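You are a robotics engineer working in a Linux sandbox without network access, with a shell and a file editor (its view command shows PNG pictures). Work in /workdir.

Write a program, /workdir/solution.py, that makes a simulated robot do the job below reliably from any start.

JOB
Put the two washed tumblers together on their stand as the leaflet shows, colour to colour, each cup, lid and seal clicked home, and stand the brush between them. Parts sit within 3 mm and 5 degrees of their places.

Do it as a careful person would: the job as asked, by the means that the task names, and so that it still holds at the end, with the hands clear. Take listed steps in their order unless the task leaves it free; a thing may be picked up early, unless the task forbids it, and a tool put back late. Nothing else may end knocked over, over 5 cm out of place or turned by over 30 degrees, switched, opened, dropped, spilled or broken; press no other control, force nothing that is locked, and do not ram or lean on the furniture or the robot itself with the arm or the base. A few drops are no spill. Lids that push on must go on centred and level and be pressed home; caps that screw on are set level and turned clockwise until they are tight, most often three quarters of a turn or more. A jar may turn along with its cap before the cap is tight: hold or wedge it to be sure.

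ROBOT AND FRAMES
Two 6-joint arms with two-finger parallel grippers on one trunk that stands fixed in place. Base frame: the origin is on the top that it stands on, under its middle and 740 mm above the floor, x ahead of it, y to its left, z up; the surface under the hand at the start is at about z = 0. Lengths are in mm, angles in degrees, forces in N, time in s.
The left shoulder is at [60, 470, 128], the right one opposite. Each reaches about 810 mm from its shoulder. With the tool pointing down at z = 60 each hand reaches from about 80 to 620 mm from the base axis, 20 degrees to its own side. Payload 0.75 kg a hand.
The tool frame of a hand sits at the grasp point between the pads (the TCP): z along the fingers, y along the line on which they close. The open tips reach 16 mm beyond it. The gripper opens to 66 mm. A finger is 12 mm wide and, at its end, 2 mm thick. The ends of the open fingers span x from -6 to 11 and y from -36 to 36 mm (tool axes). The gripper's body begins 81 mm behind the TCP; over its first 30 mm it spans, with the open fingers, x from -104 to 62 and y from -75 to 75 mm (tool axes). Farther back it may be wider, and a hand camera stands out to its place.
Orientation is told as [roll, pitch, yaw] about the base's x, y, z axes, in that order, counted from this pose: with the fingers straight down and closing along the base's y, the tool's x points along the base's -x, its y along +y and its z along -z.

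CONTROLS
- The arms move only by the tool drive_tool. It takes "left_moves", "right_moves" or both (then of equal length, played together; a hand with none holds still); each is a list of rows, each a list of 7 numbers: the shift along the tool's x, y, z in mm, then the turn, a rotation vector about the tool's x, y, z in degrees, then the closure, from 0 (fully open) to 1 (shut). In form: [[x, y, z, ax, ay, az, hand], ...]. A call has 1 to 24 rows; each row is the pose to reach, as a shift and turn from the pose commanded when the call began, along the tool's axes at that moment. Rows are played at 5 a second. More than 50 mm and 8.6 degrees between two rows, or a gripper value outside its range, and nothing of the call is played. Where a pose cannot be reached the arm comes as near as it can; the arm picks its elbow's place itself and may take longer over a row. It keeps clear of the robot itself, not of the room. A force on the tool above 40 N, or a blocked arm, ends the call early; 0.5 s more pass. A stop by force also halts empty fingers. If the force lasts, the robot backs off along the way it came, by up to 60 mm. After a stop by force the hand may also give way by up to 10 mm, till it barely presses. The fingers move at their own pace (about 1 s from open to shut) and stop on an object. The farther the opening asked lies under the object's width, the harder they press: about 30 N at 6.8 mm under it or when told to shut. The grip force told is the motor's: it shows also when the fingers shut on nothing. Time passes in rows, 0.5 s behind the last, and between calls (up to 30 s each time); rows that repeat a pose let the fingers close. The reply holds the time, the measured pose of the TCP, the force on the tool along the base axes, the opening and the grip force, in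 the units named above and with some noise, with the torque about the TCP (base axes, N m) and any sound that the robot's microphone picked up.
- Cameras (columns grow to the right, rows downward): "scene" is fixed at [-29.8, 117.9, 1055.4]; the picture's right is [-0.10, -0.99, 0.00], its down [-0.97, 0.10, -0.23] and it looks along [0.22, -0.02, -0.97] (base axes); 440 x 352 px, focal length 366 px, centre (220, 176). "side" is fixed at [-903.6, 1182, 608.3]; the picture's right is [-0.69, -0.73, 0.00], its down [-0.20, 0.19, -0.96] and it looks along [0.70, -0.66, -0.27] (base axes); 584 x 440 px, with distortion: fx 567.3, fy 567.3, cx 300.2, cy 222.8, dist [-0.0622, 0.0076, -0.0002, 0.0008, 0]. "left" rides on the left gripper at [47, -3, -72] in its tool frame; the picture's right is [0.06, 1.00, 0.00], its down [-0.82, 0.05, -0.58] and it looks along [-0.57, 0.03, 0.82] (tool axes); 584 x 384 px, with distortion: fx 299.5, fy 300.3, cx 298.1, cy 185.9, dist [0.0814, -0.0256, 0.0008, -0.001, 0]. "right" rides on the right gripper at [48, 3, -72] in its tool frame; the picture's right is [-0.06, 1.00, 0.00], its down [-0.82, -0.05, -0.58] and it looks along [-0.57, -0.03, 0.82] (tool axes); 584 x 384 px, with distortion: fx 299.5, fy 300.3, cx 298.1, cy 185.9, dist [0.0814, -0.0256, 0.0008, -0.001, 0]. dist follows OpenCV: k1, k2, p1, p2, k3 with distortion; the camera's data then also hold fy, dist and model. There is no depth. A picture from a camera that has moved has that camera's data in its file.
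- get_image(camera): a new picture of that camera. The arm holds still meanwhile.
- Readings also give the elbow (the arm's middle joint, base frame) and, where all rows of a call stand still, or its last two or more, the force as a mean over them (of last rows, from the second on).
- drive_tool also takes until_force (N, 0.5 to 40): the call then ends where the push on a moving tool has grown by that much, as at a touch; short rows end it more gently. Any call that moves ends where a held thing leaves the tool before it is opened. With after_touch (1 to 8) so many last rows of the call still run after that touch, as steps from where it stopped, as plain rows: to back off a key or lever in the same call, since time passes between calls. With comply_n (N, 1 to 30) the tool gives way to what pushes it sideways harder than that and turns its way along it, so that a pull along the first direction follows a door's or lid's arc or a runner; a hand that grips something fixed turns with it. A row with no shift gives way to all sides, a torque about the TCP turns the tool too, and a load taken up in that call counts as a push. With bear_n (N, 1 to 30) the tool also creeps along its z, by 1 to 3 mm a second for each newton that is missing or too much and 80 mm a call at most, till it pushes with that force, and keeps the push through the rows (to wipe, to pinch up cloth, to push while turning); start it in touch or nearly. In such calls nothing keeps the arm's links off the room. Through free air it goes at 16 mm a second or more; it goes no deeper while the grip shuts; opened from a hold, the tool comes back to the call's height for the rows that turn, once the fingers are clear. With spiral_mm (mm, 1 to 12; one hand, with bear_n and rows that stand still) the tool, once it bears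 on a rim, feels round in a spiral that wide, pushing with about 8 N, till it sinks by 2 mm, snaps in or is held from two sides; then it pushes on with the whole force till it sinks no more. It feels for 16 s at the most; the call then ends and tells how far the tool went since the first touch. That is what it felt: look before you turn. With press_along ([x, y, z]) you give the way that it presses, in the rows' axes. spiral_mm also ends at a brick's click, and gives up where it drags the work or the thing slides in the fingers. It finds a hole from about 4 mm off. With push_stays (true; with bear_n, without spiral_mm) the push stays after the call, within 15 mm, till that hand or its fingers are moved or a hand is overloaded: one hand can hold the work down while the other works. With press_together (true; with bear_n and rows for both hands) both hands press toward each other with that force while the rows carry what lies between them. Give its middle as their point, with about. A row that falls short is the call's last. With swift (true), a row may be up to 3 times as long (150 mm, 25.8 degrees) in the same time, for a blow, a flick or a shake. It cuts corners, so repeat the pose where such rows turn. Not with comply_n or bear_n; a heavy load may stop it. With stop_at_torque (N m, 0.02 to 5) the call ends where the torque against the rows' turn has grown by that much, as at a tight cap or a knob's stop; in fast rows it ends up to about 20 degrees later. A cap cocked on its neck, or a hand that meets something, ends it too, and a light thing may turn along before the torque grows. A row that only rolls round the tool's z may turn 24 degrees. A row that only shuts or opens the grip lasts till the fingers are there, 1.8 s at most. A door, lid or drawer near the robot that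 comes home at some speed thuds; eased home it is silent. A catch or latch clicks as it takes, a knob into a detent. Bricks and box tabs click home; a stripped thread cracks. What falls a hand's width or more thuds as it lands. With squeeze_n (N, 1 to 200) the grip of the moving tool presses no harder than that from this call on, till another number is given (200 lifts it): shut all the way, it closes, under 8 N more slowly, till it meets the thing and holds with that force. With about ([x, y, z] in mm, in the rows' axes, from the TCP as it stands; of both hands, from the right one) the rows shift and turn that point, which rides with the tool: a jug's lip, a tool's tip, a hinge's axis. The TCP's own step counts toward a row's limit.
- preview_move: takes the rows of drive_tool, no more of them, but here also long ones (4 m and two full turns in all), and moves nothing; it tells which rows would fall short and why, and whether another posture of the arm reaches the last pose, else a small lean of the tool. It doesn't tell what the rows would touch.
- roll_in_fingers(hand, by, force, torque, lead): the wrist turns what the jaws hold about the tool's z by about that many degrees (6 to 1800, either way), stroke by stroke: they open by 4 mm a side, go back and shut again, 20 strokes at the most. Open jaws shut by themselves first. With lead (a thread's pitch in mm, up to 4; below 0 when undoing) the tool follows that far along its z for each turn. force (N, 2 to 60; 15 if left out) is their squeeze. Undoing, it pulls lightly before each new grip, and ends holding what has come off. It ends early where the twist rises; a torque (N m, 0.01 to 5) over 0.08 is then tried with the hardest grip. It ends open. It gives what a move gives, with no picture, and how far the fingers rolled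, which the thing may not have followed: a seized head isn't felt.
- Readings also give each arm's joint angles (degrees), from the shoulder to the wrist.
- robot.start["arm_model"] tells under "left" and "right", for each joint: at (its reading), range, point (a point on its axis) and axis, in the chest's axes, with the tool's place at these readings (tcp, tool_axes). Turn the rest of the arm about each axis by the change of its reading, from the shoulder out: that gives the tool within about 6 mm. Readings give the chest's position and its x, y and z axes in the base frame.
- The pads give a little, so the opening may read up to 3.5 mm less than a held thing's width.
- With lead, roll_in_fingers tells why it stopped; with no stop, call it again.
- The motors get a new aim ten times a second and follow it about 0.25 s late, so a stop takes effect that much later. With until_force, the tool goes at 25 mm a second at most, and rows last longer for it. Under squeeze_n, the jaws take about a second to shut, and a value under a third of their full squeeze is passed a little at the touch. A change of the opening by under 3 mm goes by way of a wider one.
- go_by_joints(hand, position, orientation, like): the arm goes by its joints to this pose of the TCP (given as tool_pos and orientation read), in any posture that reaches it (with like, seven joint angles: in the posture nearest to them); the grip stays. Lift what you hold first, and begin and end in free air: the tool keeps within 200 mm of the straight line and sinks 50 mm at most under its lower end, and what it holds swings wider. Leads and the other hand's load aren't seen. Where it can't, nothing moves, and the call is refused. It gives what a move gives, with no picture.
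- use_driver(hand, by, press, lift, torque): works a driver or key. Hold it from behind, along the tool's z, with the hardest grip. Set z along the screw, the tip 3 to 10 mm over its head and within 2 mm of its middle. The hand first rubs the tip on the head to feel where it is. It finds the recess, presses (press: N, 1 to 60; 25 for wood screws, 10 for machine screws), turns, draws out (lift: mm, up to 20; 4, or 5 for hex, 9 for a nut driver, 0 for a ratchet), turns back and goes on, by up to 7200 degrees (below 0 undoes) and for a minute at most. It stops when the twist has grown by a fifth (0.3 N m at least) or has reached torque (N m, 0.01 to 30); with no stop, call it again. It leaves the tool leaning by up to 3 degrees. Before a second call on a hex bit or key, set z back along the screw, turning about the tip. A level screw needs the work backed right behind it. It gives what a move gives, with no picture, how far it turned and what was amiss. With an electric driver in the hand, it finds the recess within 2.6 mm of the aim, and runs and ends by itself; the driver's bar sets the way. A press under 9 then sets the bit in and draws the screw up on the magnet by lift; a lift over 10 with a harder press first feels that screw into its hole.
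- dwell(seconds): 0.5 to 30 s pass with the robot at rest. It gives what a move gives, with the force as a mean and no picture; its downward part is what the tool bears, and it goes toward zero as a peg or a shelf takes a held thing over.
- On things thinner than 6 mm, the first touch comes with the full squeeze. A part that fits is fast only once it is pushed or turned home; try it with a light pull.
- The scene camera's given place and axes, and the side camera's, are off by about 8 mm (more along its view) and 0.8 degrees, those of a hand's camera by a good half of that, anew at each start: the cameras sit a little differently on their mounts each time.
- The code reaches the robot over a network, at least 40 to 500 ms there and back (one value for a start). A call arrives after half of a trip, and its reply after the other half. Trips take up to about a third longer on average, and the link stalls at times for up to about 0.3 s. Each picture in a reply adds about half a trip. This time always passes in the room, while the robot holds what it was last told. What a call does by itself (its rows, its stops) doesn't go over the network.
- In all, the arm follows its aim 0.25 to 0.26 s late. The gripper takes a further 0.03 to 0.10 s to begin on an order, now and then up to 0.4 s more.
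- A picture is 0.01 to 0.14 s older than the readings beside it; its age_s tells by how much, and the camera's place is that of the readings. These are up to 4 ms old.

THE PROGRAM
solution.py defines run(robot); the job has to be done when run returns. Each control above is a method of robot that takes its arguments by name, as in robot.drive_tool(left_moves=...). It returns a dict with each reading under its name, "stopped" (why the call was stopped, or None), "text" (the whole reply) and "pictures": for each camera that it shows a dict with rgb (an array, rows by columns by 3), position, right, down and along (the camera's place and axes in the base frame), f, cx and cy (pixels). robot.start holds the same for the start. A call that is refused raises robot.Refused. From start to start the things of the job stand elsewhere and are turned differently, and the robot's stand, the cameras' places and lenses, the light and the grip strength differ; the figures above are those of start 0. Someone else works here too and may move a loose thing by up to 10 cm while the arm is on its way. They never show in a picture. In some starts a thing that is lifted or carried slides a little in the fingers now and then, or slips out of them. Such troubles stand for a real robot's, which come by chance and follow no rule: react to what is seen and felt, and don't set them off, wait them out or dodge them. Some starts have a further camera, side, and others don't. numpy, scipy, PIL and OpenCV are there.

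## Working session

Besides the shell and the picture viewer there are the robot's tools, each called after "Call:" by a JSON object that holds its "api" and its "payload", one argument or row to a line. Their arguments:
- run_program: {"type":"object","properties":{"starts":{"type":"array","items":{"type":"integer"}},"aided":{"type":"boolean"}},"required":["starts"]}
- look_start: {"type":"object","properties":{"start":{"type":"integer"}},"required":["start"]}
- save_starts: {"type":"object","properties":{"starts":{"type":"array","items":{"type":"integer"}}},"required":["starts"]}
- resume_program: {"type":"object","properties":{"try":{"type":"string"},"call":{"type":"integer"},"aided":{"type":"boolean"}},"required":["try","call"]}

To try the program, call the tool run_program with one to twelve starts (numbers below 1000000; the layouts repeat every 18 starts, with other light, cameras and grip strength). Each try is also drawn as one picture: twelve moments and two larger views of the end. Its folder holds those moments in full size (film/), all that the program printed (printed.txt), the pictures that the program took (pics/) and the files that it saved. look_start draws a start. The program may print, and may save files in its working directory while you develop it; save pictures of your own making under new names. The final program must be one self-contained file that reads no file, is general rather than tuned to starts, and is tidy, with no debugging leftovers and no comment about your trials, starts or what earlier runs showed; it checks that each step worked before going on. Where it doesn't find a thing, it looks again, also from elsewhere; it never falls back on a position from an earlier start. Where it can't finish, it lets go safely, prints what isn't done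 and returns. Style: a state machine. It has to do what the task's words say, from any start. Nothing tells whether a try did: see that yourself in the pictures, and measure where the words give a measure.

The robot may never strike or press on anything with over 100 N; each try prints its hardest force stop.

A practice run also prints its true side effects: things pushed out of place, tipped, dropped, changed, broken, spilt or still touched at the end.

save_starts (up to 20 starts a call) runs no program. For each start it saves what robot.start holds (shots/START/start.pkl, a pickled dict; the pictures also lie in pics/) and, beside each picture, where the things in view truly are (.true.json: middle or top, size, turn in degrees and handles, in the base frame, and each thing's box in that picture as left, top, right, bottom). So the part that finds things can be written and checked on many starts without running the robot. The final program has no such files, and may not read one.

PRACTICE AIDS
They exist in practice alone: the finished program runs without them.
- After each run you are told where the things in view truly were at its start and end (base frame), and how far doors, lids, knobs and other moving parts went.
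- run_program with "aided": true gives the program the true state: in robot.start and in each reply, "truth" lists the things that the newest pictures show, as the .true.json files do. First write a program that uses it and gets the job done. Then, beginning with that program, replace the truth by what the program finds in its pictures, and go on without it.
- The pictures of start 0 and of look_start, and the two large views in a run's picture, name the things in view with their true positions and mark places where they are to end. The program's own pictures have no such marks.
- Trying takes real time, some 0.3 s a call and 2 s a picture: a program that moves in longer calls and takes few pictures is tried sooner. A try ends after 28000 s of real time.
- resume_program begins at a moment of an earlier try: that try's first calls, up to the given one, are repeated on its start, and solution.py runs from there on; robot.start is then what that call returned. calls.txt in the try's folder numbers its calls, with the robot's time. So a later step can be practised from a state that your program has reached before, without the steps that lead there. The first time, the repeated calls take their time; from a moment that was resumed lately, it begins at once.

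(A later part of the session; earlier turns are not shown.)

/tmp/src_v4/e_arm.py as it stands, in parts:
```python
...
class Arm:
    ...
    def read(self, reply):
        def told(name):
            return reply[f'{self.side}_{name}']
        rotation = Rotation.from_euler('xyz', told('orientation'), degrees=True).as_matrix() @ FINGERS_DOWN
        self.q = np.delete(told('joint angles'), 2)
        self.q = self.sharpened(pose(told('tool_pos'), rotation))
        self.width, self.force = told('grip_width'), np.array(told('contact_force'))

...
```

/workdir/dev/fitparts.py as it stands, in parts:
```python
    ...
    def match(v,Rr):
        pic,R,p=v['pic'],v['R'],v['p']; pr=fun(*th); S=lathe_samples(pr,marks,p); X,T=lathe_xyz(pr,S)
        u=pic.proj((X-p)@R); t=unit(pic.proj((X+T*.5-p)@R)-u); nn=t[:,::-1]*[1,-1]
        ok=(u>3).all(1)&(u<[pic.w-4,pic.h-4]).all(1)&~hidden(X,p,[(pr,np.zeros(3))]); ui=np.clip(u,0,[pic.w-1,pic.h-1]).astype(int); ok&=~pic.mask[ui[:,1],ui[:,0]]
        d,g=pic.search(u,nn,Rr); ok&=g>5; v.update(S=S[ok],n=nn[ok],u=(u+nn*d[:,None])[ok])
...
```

```bash
cd /workdir && F='s/(sta|tboo|oboo|tcup|ocup|tlid|olid|bru):[0-9]+\[[^]]*\] ?//g'; awk '/approach orange straw/{f=1} f' runs/023_start35/log.txt | sed -E "$F" | cut -c1-150 | head -22; awk '/approach teal straw/{f=1} f' runs/023_start37/log.txt | sed -E "$F" | cut -c1-150 | head -28; python3 - <<'EOF'
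import re,cv2,numpy as np
def first(run,pat,k):
    L=open(f'runs/{run}/log.txt').read().split('\n'); i=[j for j,l in enumerate(L) if pat in l][0]
    return [cv2.imread(f'runs/{run}/ov_{int(re.match(r"    look ([0-9]+)",l).group(1)):03d}.jpg') for l in L[:i] if l.startswith('    look')][-k:]
a=first('023_start35','!! aim',2); b=first('023_start37','!! insert',5)
ims=a+[b[0],b[2],b[3],b[4]]
cv2.imwrite('/tmp/m.png',np.vstack([np.hstack(ims[:3]),np.hstack(ims[3:])]))
EOF
```

```text
  [336 t485] approach orange straw right lean 70 cost 8 spot None
    look 81 right 0.2s ostr:97[-7,0,2] 
  [339 t494] grasp orange straw 
      #340 t496 r z41.1 F[0.2, 0.7, 0.7] w27.5 true [311, -362, 18] t90  
      #341 t497 r z40.6 F[-0.5, -1.4, 2.0] w27.5 true [311, -362, 18] t90  
      #342 t498 r z40.6 F[-1.3, -0.2, 0.3] w27.5 true [311, -362, 18] t90  
      #343 t499 r z40.3 F[0.0, -0.5, 1.9] w27.5 true [311, -362, 18] t90  
      #344 t500 r z40.1 F[-0.1, -0.2, 1.0] w27.5 true [311, -362, 18] t90  
      #345 t501 r z22.7 F[-0.6, -0.1, 0.5] w27.5 true [311, -362, 18] t90  
      #346 t503 r z22.1 F[0.1, -0.1, 2.6] w6.7 true [311, -361, 18] t90  
  [346 t503] lift orange straw pad off [-1.7   0.89 -0.82]
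      #347 t504 r z57.5 F[0.1, -0.4, -1.9] w6.7 true [311, -361, 53] t90  
  [347 t504] carry orange straw 
  [350 t515] aim orange straw 
    look 82 left 0.3s tsea:71[-5,0,0] osea:69[-5,0,0] tstr:57[-4,-1,-1]
    look 83 right 0.1s 
!! aim (orange straw): it does not show in the fingers
  [352 t515] recover orange straw 
  [352 t515] withdraw orange straw 
  [353 t517] carry orange straw 
  [354 t518] aim orange straw 
    look 84 left 0.3s tsea:68[-5,0,0] osea:62[-5,0,0] tstr:60[-4,-1,-1] ostr:MISS[-5,2,1]
  [300 t416] approach teal straw right lean 70 cost 8 spot None
    look 76 right 0.2s tstr:88[4,3,1] ostr:88[4,2,1] 
  [303 t422] grasp teal straw 
      #304 t424 r z44.8 F[1.5, 0.6, 0.9] w28.4 true [270, -390, 18] t90  
      #305 t425 r z43.1 F[1.3, 1.0, 1.1] w28.4 true [270, -390, 18] t90  
      #306 t426 r z41.7 F[0.4, -0.1, 0.4] w28.4 true [270, -390, 18] t90  
      #307 t427 r z53.3 F[-0.1, 0.4, -0.7] w28.4 true [270, -390, 18] t90  
      #308 t428 r z45.2 F[0.7, 0.3, 1.1] w28.4 true [270, -390, 18] t90  
      #309 t430 r z25.4 F[1.6, 1.8, 0.9] w28.4 true [270, -390, 18] t90  
      #310 t431 r z24.7 F[0.0, -0.3, 0.9] w6.7 true [270, -390, 18] t90  
  [310 t431] lift teal straw pad off [-0.58 -0.43 -1.83]
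      #311 t432 r z58.3 F[0.1, 0.1, -2.1] w6.7 true [271, -389, 47] t87  
  [311 t432] carry teal straw 
  [314 t443] aim teal straw 
    look 77 left 0.3s tsea:91[4,3,0] osea:69[4,3,0] tstr:74[5,2,0] 
    look 78 right 0.2s tstr:58[3,1,-1]
      #317 t445 r z321.1 F[-0.8, -4.4, -1.8] w6.7 true [313, 114, 235] t0 rel [-2, 0, 130]  
      #318 t451 l z353.7 F[-0.1, -1.1, 1.3] w66.0 true [314, 115, 236] t0  
      #319 t452 l z300.9 F[-0.7, 0.5, 2.7] w66.0 true [314, 115, 236] t0  
    look 79 left 0.4s tstr:MISS[4,2,1] ostr:76[4,2,1] 
    look 80 right 0.2s tstr:60[3,2,0]
      #322 t454 r z317.7 F[1.4, 6.0, 1.9] w6.7 true [314, 115, 232] t0 rel [-1, 1, 127]  
  [322 t454] insert teal straw est [ -0.31   0.4  127.03] axis [-0.11  0.04] true [-1, 1, 127]
      #323 t455 r z312.8 F[1.0, 4.9, 0.9] w6.7 true [315, 114, 227] t0 rel [0, 0, 122]  
      #324 t456 r z307.0 F[1.1, 4.8, 1.6] w6.7 true [315, 114, 221] t0 rel [0, 0, 116]  
    look 81 left 0.4s tsea:64[4,2,0] ostr:95[4,2,1] 
!! insert (teal straw): it has slid past its hole
  [325 t456] recover teal straw 
```

View /tmp/m.png

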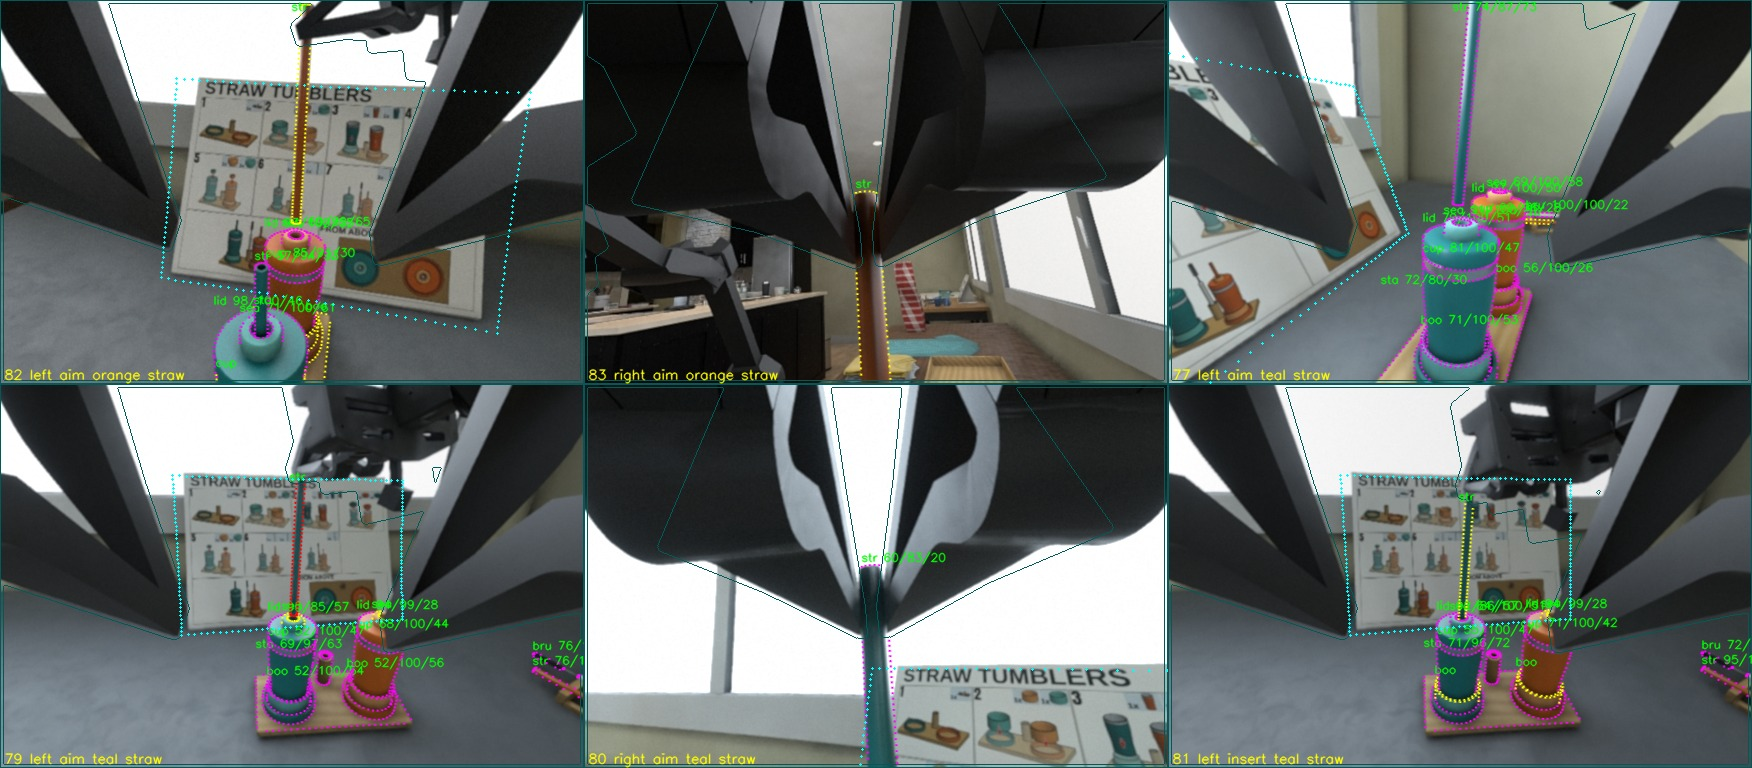

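```bash
cd /workdir; wc -l src/*.py dev/*.py; ls runs | tail -30
```

```text
   135 src/a_geometry.py
   196 src/b_shapes.py
   100 src/c_picture.py
   280 src/d_estimate.py
   209 src/e_arm.py
   259 src/f_scene.py
   310 src/g_plan.py
   444 src/h_job.py
    19 dev/an1.py
    22 dev/col.py
    12 dev/dbg_route.py
    16 dev/e1.py
    25 dev/e2.py
    21 dev/e3.py
    15 dev/e4.py
    29 dev/e5.py
    19 dev/e6.py
     7 dev/ed.py
    24 dev/errfit.py
    41 dev/fitfing.py
    45 dev/fitparts.py
    70 dev/fitstand.py
    28 dev/fric.py
   102 dev/instr.py
    27 dev/kin.py
    38 dev/lib0.py
    67 dev/lib1.py
    61 dev/load.py
    63 dev/mock.py
    19 dev/mont.py
    20 dev/moves.py
     4 dev/ovs.py
    15 dev/plot.py
    10 dev/regcmp.py
    12 dev/regress.py
    19 dev/replay.py
    10 dev/sounds.py
    32 dev/stiff.py
     9 dev/t_start.py
    72 dev/vis0.py
    76 dev/x1.py
    13 dev/xbase.py
  2995 total
021_start1
021_start15
021_start3
021_start4
021_start6
021_start8
022_start10
022_start11
022_start12
022_start13
022_start14
022_start16
022_start17
022_start2
022_start6
022_start7
022_start8
022_start9
023_start18
023_start19
023_start21
023_start22
023_start23
023_start25
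023_start28
023_start33
023_start35
023_start36
023_start37
023_start39
```

```bash
cd /workdir; cat src/a_geometry.py src/b_shapes.py src/c_picture.py
```

```text
import contextlib
import copy
import functools
import re
from dataclasses import dataclass, replace

import cv2
import numpy as np
from scipy.sparse.csgraph import dijkstra
from scipy.spatial.transform import Rotation

# ---------------------------------------------------------------- geometry

UP = np.array([0., 0., 1.])
FINGERS_DOWN = np.diag([-1., 1., -1.])


def unit(v):
    return v / np.maximum(np.linalg.norm(v, axis=-1, keepdims=True), 1e-9)


def turn(axis, degrees):
    """Rotation matrix about coordinate axis 0, 1 or 2."""
    c, s = np.cos(np.radians(degrees)), np.sin(np.radians(degrees))
    i, j = (axis + 1) % 3, (axis + 2) % 3
    m = np.eye(3)
    m[i, i], m[i, j], m[j, i], m[j, j] = c, -s, s, c
    return m


def pose(position=(0, 0, 0), rotation=None):
    m = np.eye(4)
    m[:3, 3] = position
    if rotation is not None:
        m[:3, :3] = rotation
    return m


def inverse(m):
    return pose(-m[:3, :3].T @ m[:3, 3], m[:3, :3].T)


def apply(m, points):
    return np.asarray(points, float) @ m[:3, :3].T + m[:3, 3]


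def raised(m, dz):
    return pose(UP * dz) @ m


def step_pose(step):
    """Pose of a six-vector: shift in mm, then rotation vector in degrees."""
    return pose(step[:3], cv2.Rodrigues(np.radians(step[3:]).astype(float))[0])


def pose_step(m):
    return np.r_[m[:3, 3], Rotation.from_matrix(m[:3, :3]).as_rotvec(degrees=True)]


def adjoint(m):
    """Carries a small six-vector step from frame m into the frame that m is given in."""
    (x, y, z), r = np.radians(m[:3, 3]), m[:3, :3]
    a = np.zeros((6, 6))
    a[:3, :3] = a[3:, 3:] = r
    a[:3, 3:] = np.array([[0, -z, y], [z, 0, -x], [-y, x, 0]]) @ r
    return a


def bearing(v):
    return np.degrees(np.arctan2(v[1], v[0]))


def angle_between(a, b):
    return np.degrees(np.arccos(np.clip(unit(a) @ unit(b), -1, 1)))


def leaning(heading, lean):
    """Tool rotation with level jaws, the fingers leaning from straight down toward heading."""
    return turn(2, heading) @ turn(1, -lean) @ FINGERS_DOWN


# -------------------------------------------------------------- kinematics

SHOULDER = {'left': np.array([60., 470., 128.]), 'right': np.array([60., -470., 128.])}
JOINT_SIGN = {'left': np.array([-1., 1, 1, -1, 1, -1]), 'right': np.ones(6)}
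JOINT_AXIS = (2, 1, 1, 2, 1, 2)
LINKS = np.array([[0, 0, 0], [59.55, 0, 300], [0, 0, 0], [0, 0, 300], [0, 0, 0], [0, 0, 199.7]])
JOINT_LOW = np.array([-170., -95., 22., -168., 12., -170.])
JOINT_HIGH = np.array([170., 65., 165., 168., 121., 170.])


def forward(side, q, twists=False):
    """Tool pose for joint angles; on request also each joint's step per degree."""
    p, r, columns = SHOULDER[side], np.eye(3), []
    for axis, sign, angle, link in zip(JOINT_AXIS, JOINT_SIGN[side], q, LINKS):
        if twists:
            columns.append(adjoint(pose(p, r))[:, 3 + axis] * sign)
        r = r @ turn(axis, sign * angle)
        p = p + r @ link
    return (pose(p, r), np.array(columns).T) if twists else pose(p, r)


def backward(side, tool):
    """Joint angles for a tool pose (elbow up, wrist bent forward), or None out of reach."""
    upper, fore = np.linalg.norm(LINKS[1]), LINKS[3, 2]
    crook = np.arctan2(LINKS[1, 0], LINKS[1, 2])
    wrist = tool[:3, 3] - tool[:3, 2] * LINKS[5, 2] - SHOULDER[side]
    c = (wrist @ wrist - upper ** 2 - fore ** 2) / (2 * upper * fore)
    if abs(c) > 1:
        return None
    bend = np.arccos(c)
    lift = np.arctan2(np.hypot(*wrist[:2]), wrist[2]) - np.arctan2(fore * np.sin(bend), upper + fore * c)
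    arm = np.r_[bearing(wrist), np.degrees([lift - crook, bend + crook])]
    m = (turn(2, arm[0]) @ turn(1, arm[1] + arm[2])).T @ tool[:3, :3]
    hand = np.degrees([np.arctan2(m[1, 2], m[0, 2]), np.arccos(np.clip(m[2, 2], -1, 1)),
                       np.arctan2(m[2, 1], -m[2, 0])])
    return np.r_[arm, hand] * JOINT_SIGN[side]


def elbow_at(side, q):
    return SHOULDER[side] + turn(2, q[0] * JOINT_SIGN[side][0]) @ turn(1, q[1]) @ LINKS[1]


def joint_margin(q):
    return -1. if q is None else min((q - JOINT_LOW).min(), (JOINT_HIGH - q).min())


def joint_load(side, q):
    """Rough share of the arm's weight that each joint bears."""
    elbow = turn(2, q[0] * JOINT_SIGN[side][0]) @ turn(1, q[1] + q[2])
    hand = np.cross(forward(side, q)[:3, 2], -UP)
    pitch = hand @ (elbow @ turn(2, q[3] * JOINT_SIGN[side][3]))[:, 1]
    fore = np.sin(np.radians(q[1] + q[2]))
    return np.array([0, .55 * np.sin(np.radians(q[1] + 11)) + .35 * fore + .1 * pitch,
                     .75 * fore + .25 * pitch, hand @ elbow[:, 2] * JOINT_SIGN[side][3], pitch, 0])


# ------------------------------------------------------------------ shapes

class Turned:
    """A turned solid: its (radius, height) outline, a paint for each stretch, and its marked corners."""

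    def __init__(self, outline, paints, marked=(), at=(0, 0, 0)):
        self.corner = np.array(outline, float)
        self.run = np.roll(self.corner, -1, 0) - self.corner
        self.normal = unit(self.run[:, ::-1] * [1, -1])
        self.paints, self.marked, self.at = paints, marked, np.array(at, float)
        self.radius, self.height = self.corner.max(0)
        around = np.radians(np.arange(0, 360, 30))
        self.hull = np.vstack([self.ring(self.corner[i], around) for i in range(len(self.corner))]) + self.at

    @staticmethod
    def ring(rz, angles):
        rz = np.broadcast_to(rz, (len(angles), 2))
        return np.c_[rz[:, 0] * np.cos(angles), rz[:, 0] * np.sin(angles), rz[:, 1]]

    def facing(self, stretch, rz, angles, eye):
        """How squarely a stretch faces the eye at these angles, times the distance."""
        across = eye[0] * np.cos(angles) + eye[1] * np.sin(angles)
        return self.normal[stretch, 0] * (across - rz[0]) + self.normal[stretch, 1] * (eye[2] - rz[1])

    def edges(self, eye, spacing):
        """Yields points, tangents and outward directions of the edges that can show from the eye."""
        eye = eye - self.at
        for i, rz in enumerate(self.corner):
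            if rz[0] > 0:
                a = np.linspace(0, 2 * np.pi, int(np.clip(2 * np.pi * rz[0] / spacing, 16, 120)), False)
                before, after = self.facing(i - 1, rz, a, eye), self.facing(i, rz, a, eye)
                convex = self.run[i - 1] @ self.normal[i] > 0
                a = a[(before * after < 0) & convex | (i in self.marked) & (np.maximum(before, after) > 0)]
                yield (self.ring(rz, a) + self.at, self.ring((1, 0), a + np.pi / 2),
                       self.ring(unit(self.normal[i - 1] + self.normal[i]), a))
            count = int(np.linalg.norm(self.run[i]) / spacing)
            if self.normal[i, 0] > .7 and count:
                grazing = (rz[0] - self.normal[i, 1] * (eye[2] - rz[1]) / self.normal[i, 0]) / np.hypot(*eye[:2])
                if abs(grazing) < 1:
                    a = np.arctan2(eye[1], eye[0]) + np.repeat([1, -1], count) * np.arccos(grazing)
                    along = np.tile(np.arange(count) + .5, 2)[:, None] / count
                    yield (self.ring(rz + along * self.run[i], a) + self.at,
                           self.ring(unit(self.run[i]), a), self.ring(self.normal[i], a))

    def patches(self, eye):
        """Yields painted points that face the eye, with their paint and apparent area."""
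        eye = eye - self.at
        around = np.arctan2(eye[1], eye[0]) + np.radians(np.arange(0, 360, 24))
        for i, paint in enumerate(self.paints):
            length = np.linalg.norm(self.run[i])
            count = int(length / 16) + 1
            for j in range(count * (paint != '.')):
                rz = self.corner[i] + self.run[i] * (j + .5) / count
                square = self.facing(i, rz, around, eye) / np.linalg.norm(eye - UP * rz[1])
                a = around[square > .4]
                yield (self.ring(rz + .3 * self.normal[i], a) + self.at, paint,
                       square[square > .4] * rz[0] * length / count)

    def hides(self, points, eye):
        """Which of the lines of sight from the points to the eye pass through the solid."""
        start, sight = (points - self.at)[:, None], (eye - points)[:, None]
        rise = np.where(self.run[:, 1] == 0, .02, self.run[:, 1])
        slope = self.run[:, 0] / rise
        r0, dr = self.corner[:, 0] + slope * (start[..., 2] - self.corner[:, 1]), slope * sight[..., 2]
        a = (sight[..., :2] ** 2).sum(-1) - dr ** 2
        b = (sight[..., :2] * start[..., :2]).sum(-1) - r0 * dr
        square = b * b - a * ((start[..., :2] ** 2).sum(-1) - r0 ** 2)
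        t = (np.array([1, -1])[:, None, None] * np.sqrt(np.abs(square)) - b) / np.where(a == 0, 1e-9, a)
        share = (start[..., 2] + t * sight[..., 2] - self.corner[:, 1]) / rise
        return ((square > 0) & (t > 0) & (t < 1) & (share >= 0) & (share <= 1)).any((0, 2))


class Flat:
    """Straight edges, and painted points between them."""

    def __init__(self, lines, paint='.', points=np.zeros((0, 3)), area=0.):
        self.lines, self.paint, self.points, self.area = np.array(lines, float), paint, np.array(points, float), area
        self.hull = self.lines.reshape(-1, 3)

    def edges(self, eye, spacing):
        for start, end in self.lines:
            along = np.linspace(.06, .94, int(np.linalg.norm(end - start) / spacing / 1.5) + 2)[:, None]
            yield start + along * (end - start), unit(end - start) + 0 * along, UP + 0 * along

    def patches(self, eye):
        if len(self.points):
            yield self.points, self.paint, np.full(len(self.points), self.area)

    def hides(self, points, eye):
        return np.zeros(len(points), bool)


class Shape:
    """Pieces in one frame. A rod also has ends, each a paint, the height where it stops and the way on."""

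    def __init__(self, *pieces, ends=()):
        self.pieces, self.ends = pieces, ends
        self.hull = np.vstack([piece.hull for piece in pieces])
        self.middle = (self.hull.min(0) + self.hull.max(0)) / 2
        self.reach = np.linalg.norm(self.hull - self.middle, axis=1).max()
        self.radius, self.height = np.hypot(*self.hull[:, :2].T).max(), self.hull[:, 2].max()
        self.girth_doubt = 0 if isinstance(pieces[0], Flat) else 30 / self.radius

    def edges(self, eye):
        spacing = max(np.linalg.norm(eye - self.middle) / 75, .8)
        return [np.vstack(x) for x in zip(*(e for piece in self.pieces for e in piece.edges(eye, spacing)))]

    def patches(self, eye):
        found = [p for piece in self.pieces for p in piece.patches(eye)]
        return (np.vstack([np.zeros((0, 3))] + [points for points, _, _ in found]),
                np.array([PAINTS.index(paint) for points, paint, _ in found for _ in points], int),
                np.concatenate([np.zeros(0)] + [area for _, _, area in found]))


PAINTS = 'townld'                   # teal, orange, wood, neutral, lighter or darker than all round
COLOURS = ('teal', 'orange')
BOARD_TOP = 12.
RING_AT = {'teal': (-56, -5.9, BOARD_TOP), 'orange': (56, -5.9, BOARD_TOP)}
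TUBE_AT = (0, 31.4, BOARD_TOP)
OUTLINES = {
    'ring': ([(30.55, 0), (35.4, 0), (35.4, 12.4), (32.45, 12.4), (30.55, 10.5)], '.ccc.', (0, 1)),
    'boot': ([(0, 0), (27.9, 0), (29.4, 2.4), (29.5, 30), (27.05, 30), (25.7, 4.3), (0, 4.3)], '..c.cc.', (3, 4)),
    'cup': ([(0, 0), (22.4, 0), (24.6, 2.3), (24.6, 25), (26, 45), (28.1, 65), (29, 80), (28.9, 96.5),
             (28.9, 105), (26.7, 105), (20, 4), (0, 4)], '..ccccc.....', (7,)),
    'lid': ([(9.1, 0), (24, 0), (25, 1.9), (25, 8.65), (29.4, 8.65), (29.4, 19.55), (27.95, 21.9),
             (10.7, 21.9), (9.1, 20.4)], '....c.c..', (8,)),
    'seal': ([(4.85, 0), (7.4, 0), (8.4, 1.7), (8.4, 7.85), (13.4, 7.85), (13.4, 16.7), (12, 19), (7.05, 19),
              (4.85, 15.8)], '....c.c..', (7,)),
    'straw': ([(0, 0), (4, 0), (4, 170), (0, 170)], '.c..', ()),
    'brush': ([(0, 0), (3.5, 0), (5, 2), (5, 112), (2.2, 116), (0, 116)], '..n...', ()),
    'bristles': ([(0, 134.5), (1, 134.5), (4, 137), (4, 172), (1, 174), (0, 174)], '..n...', ()),
}
RESTS = {'stand': (0,), 'boot': (0, 90, 180), 'cup': (0, 87, 180), 'lid': (0, 180), 'seal': (0, 51, 90, 180),
         'straw': (90,), 'brush': (90,)}        # the tilts at which a thing can rest on the table


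def turned(kind, colour='', at=(0, 0, 0)):
    outline, paints, marked = OUTLINES[kind]
    return Turned(outline, paints.replace('c', colour[:1]), marked, at)


def part_shape(kind, colour):
    if kind == 'brush':
        return Shape(turned(kind), turned('bristles'), ends=[('d', 134.5, -1), ('d', 174, 1)])
    return Shape(turned(kind, colour), ends=[(colour[0], 0, -1), (colour[0], 170, 1)] if kind == 'straw' else ())


def stand_shape():
    corners = [(x, y, BOARD_TOP - .5) for x, y in ((-100, -48), (100, -48), (100, 48), (-100, 48))]
    wood = [(x, y, BOARD_TOP + .3) for x in (-88, -57, -20, 20, 57, 88) for y in (-43, -6, 40)]
    board = Flat(list(zip(corners, np.roll(corners, 1, 0))), 'w', [p for p in wood if p[1] != -6 or abs(p[0]) == 57], 90)
    tube = Turned([(6.2, 0), (10.2, 0), (10.2, 45.8), (6.2, 45.8)], '.w..', (3,), TUBE_AT)
    return Shape(board, tube, *(turned('ring', colour, RING_AT[colour]) for colour in COLOURS))


def finger_shape(width):
    """The edges of the two fingers that their own camera sees."""
    lines = np.array([[(-15.9, 3.9, -23), (-1.65, -.1, 15.8)], [(-1.65, -.1, 15.8), (8.4, -.07, 15.8)],
                      [(8.4, 1.3, 15.8), (16, 19, -23)]]) + [0, width / 2, 0]
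    return Shape(Flat(np.vstack([lines, lines * [1, -1, 1]])))


def slab(near, far):
    """Corners of a block between two cross-sections, each (x from, x to, y from, y to, z)."""
    return np.array([(x, y, s[4]) for s in (near, far) for x in s[:2] for y in s[2:4]], float)


def hand_blocks(width):
    """The hand as blocks in the tool frame: four for the fingers, then carriage, rail, camera, bracket, wrist."""
    half = width / 2
    finger = [slab((-1.7, 8.4, 0, 1.5, 15.8), (-16, 16, 3.9, 19, -23)) + [0, half, 0],
              slab((-16, 16, 3.9, 19, -23), (-27, 25, 6, 24, -46)) + [0, half, 0]]
    return finger + [f * [1, -1, 1] for f in finger] + [
        slab((-28, 33, -half - 26, half + 26, -44), (-28, 33, -half - 32, half + 32, -72)),
        slab((-27, 27, -75, 75, -72), (-27, 27, -75, 75, -102)),
        slab((27, 62, -16, 16, -66), (27, 62, -16, 16, -100)),
        slab((-104, -27, -24, 24, -81), (-104, -27, -24, 24, -128)),
        slab((-35, 35, -42, 42, -102), (-35, 35, -42, 42, -230))]


@functools.lru_cache
def hand_points(width):
    """Points over the hand's surface, and the berth that each should keep from things."""
    points = []
    for block in hand_blocks(width):
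        corners = block.reshape(2, 2, 2, 3)
        spacing = 30 if block[0, 2] < -100 else 16
        shares = [np.linspace(0, 1, int(np.abs(np.diff(corners, axis=i)).max() / spacing) + 2) for i in range(3)]
        blend = np.einsum('ia,jb,kc,abcx->ijkx', *(np.c_[1 - s, s] for s in shares), corners)
        outer = np.ones(blend.shape[:3], bool)
        outer[1:-1, 1:-1, 1:-1] = False
        points.append(blend[outer])
    points = np.vstack(points)
    return points, np.interp(points[:, 2], [-45, 8], [8, 0])


# ---------------------------------------------------------------- pictures

def camera_pose(data):
    u, _, vt = np.linalg.svd(np.c_[data['right'], data['down'], data['along']])
    return pose(data['position'], u @ vt)


class Lens:
    def __init__(self, data):
        self.size = np.array(data['rgb'].shape[1::-1])
        self.focal = np.array([data['f'], data.get('fy', data['f'])])
        self.centre = np.array([data['cx'], data['cy']])
        self.dist = np.array(data.get('dist', np.zeros(5)), float)

    def project(self, points):
        xy = points[..., :2] / np.maximum(points[..., 2:], 1)
        x, y = xy[..., 0], xy[..., 1]
        k1, k2, p1, p2, k3 = self.dist
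        r2 = np.minimum(x * x + y * y, 2.5)
        skew = np.stack([2 * p1 * x * y + p2 * (r2 + 2 * x * x), 2 * p2 * x * y + p1 * (r2 + 2 * y * y)], -1)
        bent = xy * (1 + r2 * (k1 + r2 * (k2 + r2 * k3)))[..., None] + skew * (r2 < 2.5)[..., None]
        return bent * self.focal + self.centre

    def rays(self, pixels):
        flat = cv2.undistortPoints(((pixels - self.centre) / self.focal).reshape(-1, 1, 2), np.eye(3), self.dist)
        return np.c_[flat[:, 0], np.ones(len(flat))]

    def cover(self, mask, points, grow):
        """Fills the outline of camera-frame points into the mask, grown by some pixels."""
        points = points[points[:, 2] > 8]
        if len(points) > 2:
            hull = cv2.convexHull(np.clip(self.project(points), -5000, 5000).round().astype(np.int32))
            cv2.fillConvexPoly(mask, hull, 1)
            cv2.polylines(mask, [hull], True, 1, 2 * grow)

    def lookup(self, maps, layers, pixels):
        """Values of stacked maps at the pixels; the maps' border stands for all that lies outside."""
        at = np.clip(pixels + .5, 0, self.size - 1).astype(int)
        return maps[layers, at[..., 1], at[..., 0]]


class Picture:
    """A picture's paint masks and edges."""
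    DIRECTIONS = 8

    def __init__(self, data):
        self.lens = Lens(data)
        smooth = cv2.GaussianBlur(data['rgb'].astype(np.float32), (0, 0), .7) + 4
        chroma = -np.diff(np.log(smooth), axis=2)
        light = smooth.mean(2)
        usable = (light > 25) & (light < 235)
        grey = np.zeros(2)
        for spread in (.4, .15, .08):
            plain = usable & (np.linalg.norm(chroma - grey, axis=2) < spread)
            grey = np.median(chroma[plain], axis=0) if plain.any() else grey
        red, yellow = np.moveaxis(chroma - grey, 2, 0)
        self.light = light
        standing_out = light / cv2.blur(light, (41, 41))
        neutral = (.35 - np.hypot(red, yellow)) / .1
        paints = np.array([(-red - .1) / .12, np.minimum((red - .17) / .12, (yellow - .04) / .1),
                           np.minimum((red + yellow - .2) / .2, (.55 - red) / .1), neutral,
                           np.minimum((standing_out - 1.05) / .15, neutral),
                           np.minimum((.97 - standing_out) / .12, neutral)])
        self.paints = self.framed(np.clip(paints, 0, 1))
        r, g, b = np.moveaxis(np.sqrt(smooth * np.exp([-grey[0], 0, grey[1]])) * 20, 2, 0)
        self.opponent = np.dstack([(r + g + b) / 3, 1.5 * (r - g), 1.5 * (g - b)]).astype(np.float32)
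        dx, dy = (cv2.Sobel(self.opponent, cv2.CV_32F, *order, scale=1 / 8) for order in ((1, 0), (0, 1)))
        total = (dx * dx + dy * dy).sum(2) + 1e-6
        self.grain = max(float(np.sqrt(np.median(total))), .8)
        strength = np.sqrt(np.clip((np.sqrt(total) / self.grain - 2) / 6, 0, 1))
        layers = []
        for a in np.arange(self.DIRECTIONS) * np.pi / self.DIRECTIONS:
            share = ((dx * np.float32(np.cos(a)) + dy * np.float32(np.sin(a))) ** 2).sum(2) / total
            layers.append(strength * np.clip(share * 5 - 3.7, 0, 1))
        self.edges = [self.framed(np.array([cv2.GaussianBlur(layer, (0, 0), blur) for layer in layers]))
                      for blur in (1., 3.)]

    @staticmethod
    def framed(maps):
        maps[:, [0, -1]] = maps[:, :, [0, -1]] = 0
        return maps

    def nearest_edges(self, pixels, normals, reach):
        """For each pixel the offset along its normal to the likeliest edge, and whether there is one."""
        offsets = np.arange(-reach - 1, reach + 1.01, .5)
        line = pixels[:, None] + normals[:, None] * offsets[:, None]
        values = 0
        for aside in (-1, 0, 1):
            at = (line + aside * (normals[:, None, ::-1] * [1, -1])).astype(np.float32)
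            values = values + cv2.remap(self.opponent, at, None, cv2.INTER_LINEAR, borderMode=cv2.BORDER_REPLICATE) / 3
        slope = np.linalg.norm(values[:, 2:] - values[:, :-2], axis=2) / self.grain
        before, here, after = slope[:, :-2], slope[:, 1:-1], slope[:, 2:]
        offsets = offsets[2:-2]
        merit = ((here >= after) & (here > before) & (here > 2.5)) * np.minimum(here, 15)
        merit = merit * np.exp(-1.4 * (offsets / reach) ** 2)
        best = np.arange(len(pixels)), merit.argmax(1)
        fine = .25 * (before[best] - after[best]) / np.minimum(before[best] - 2 * here[best] + after[best], -1e-6)
        return offsets[best[1]] + fine, merit[best] > 0
```

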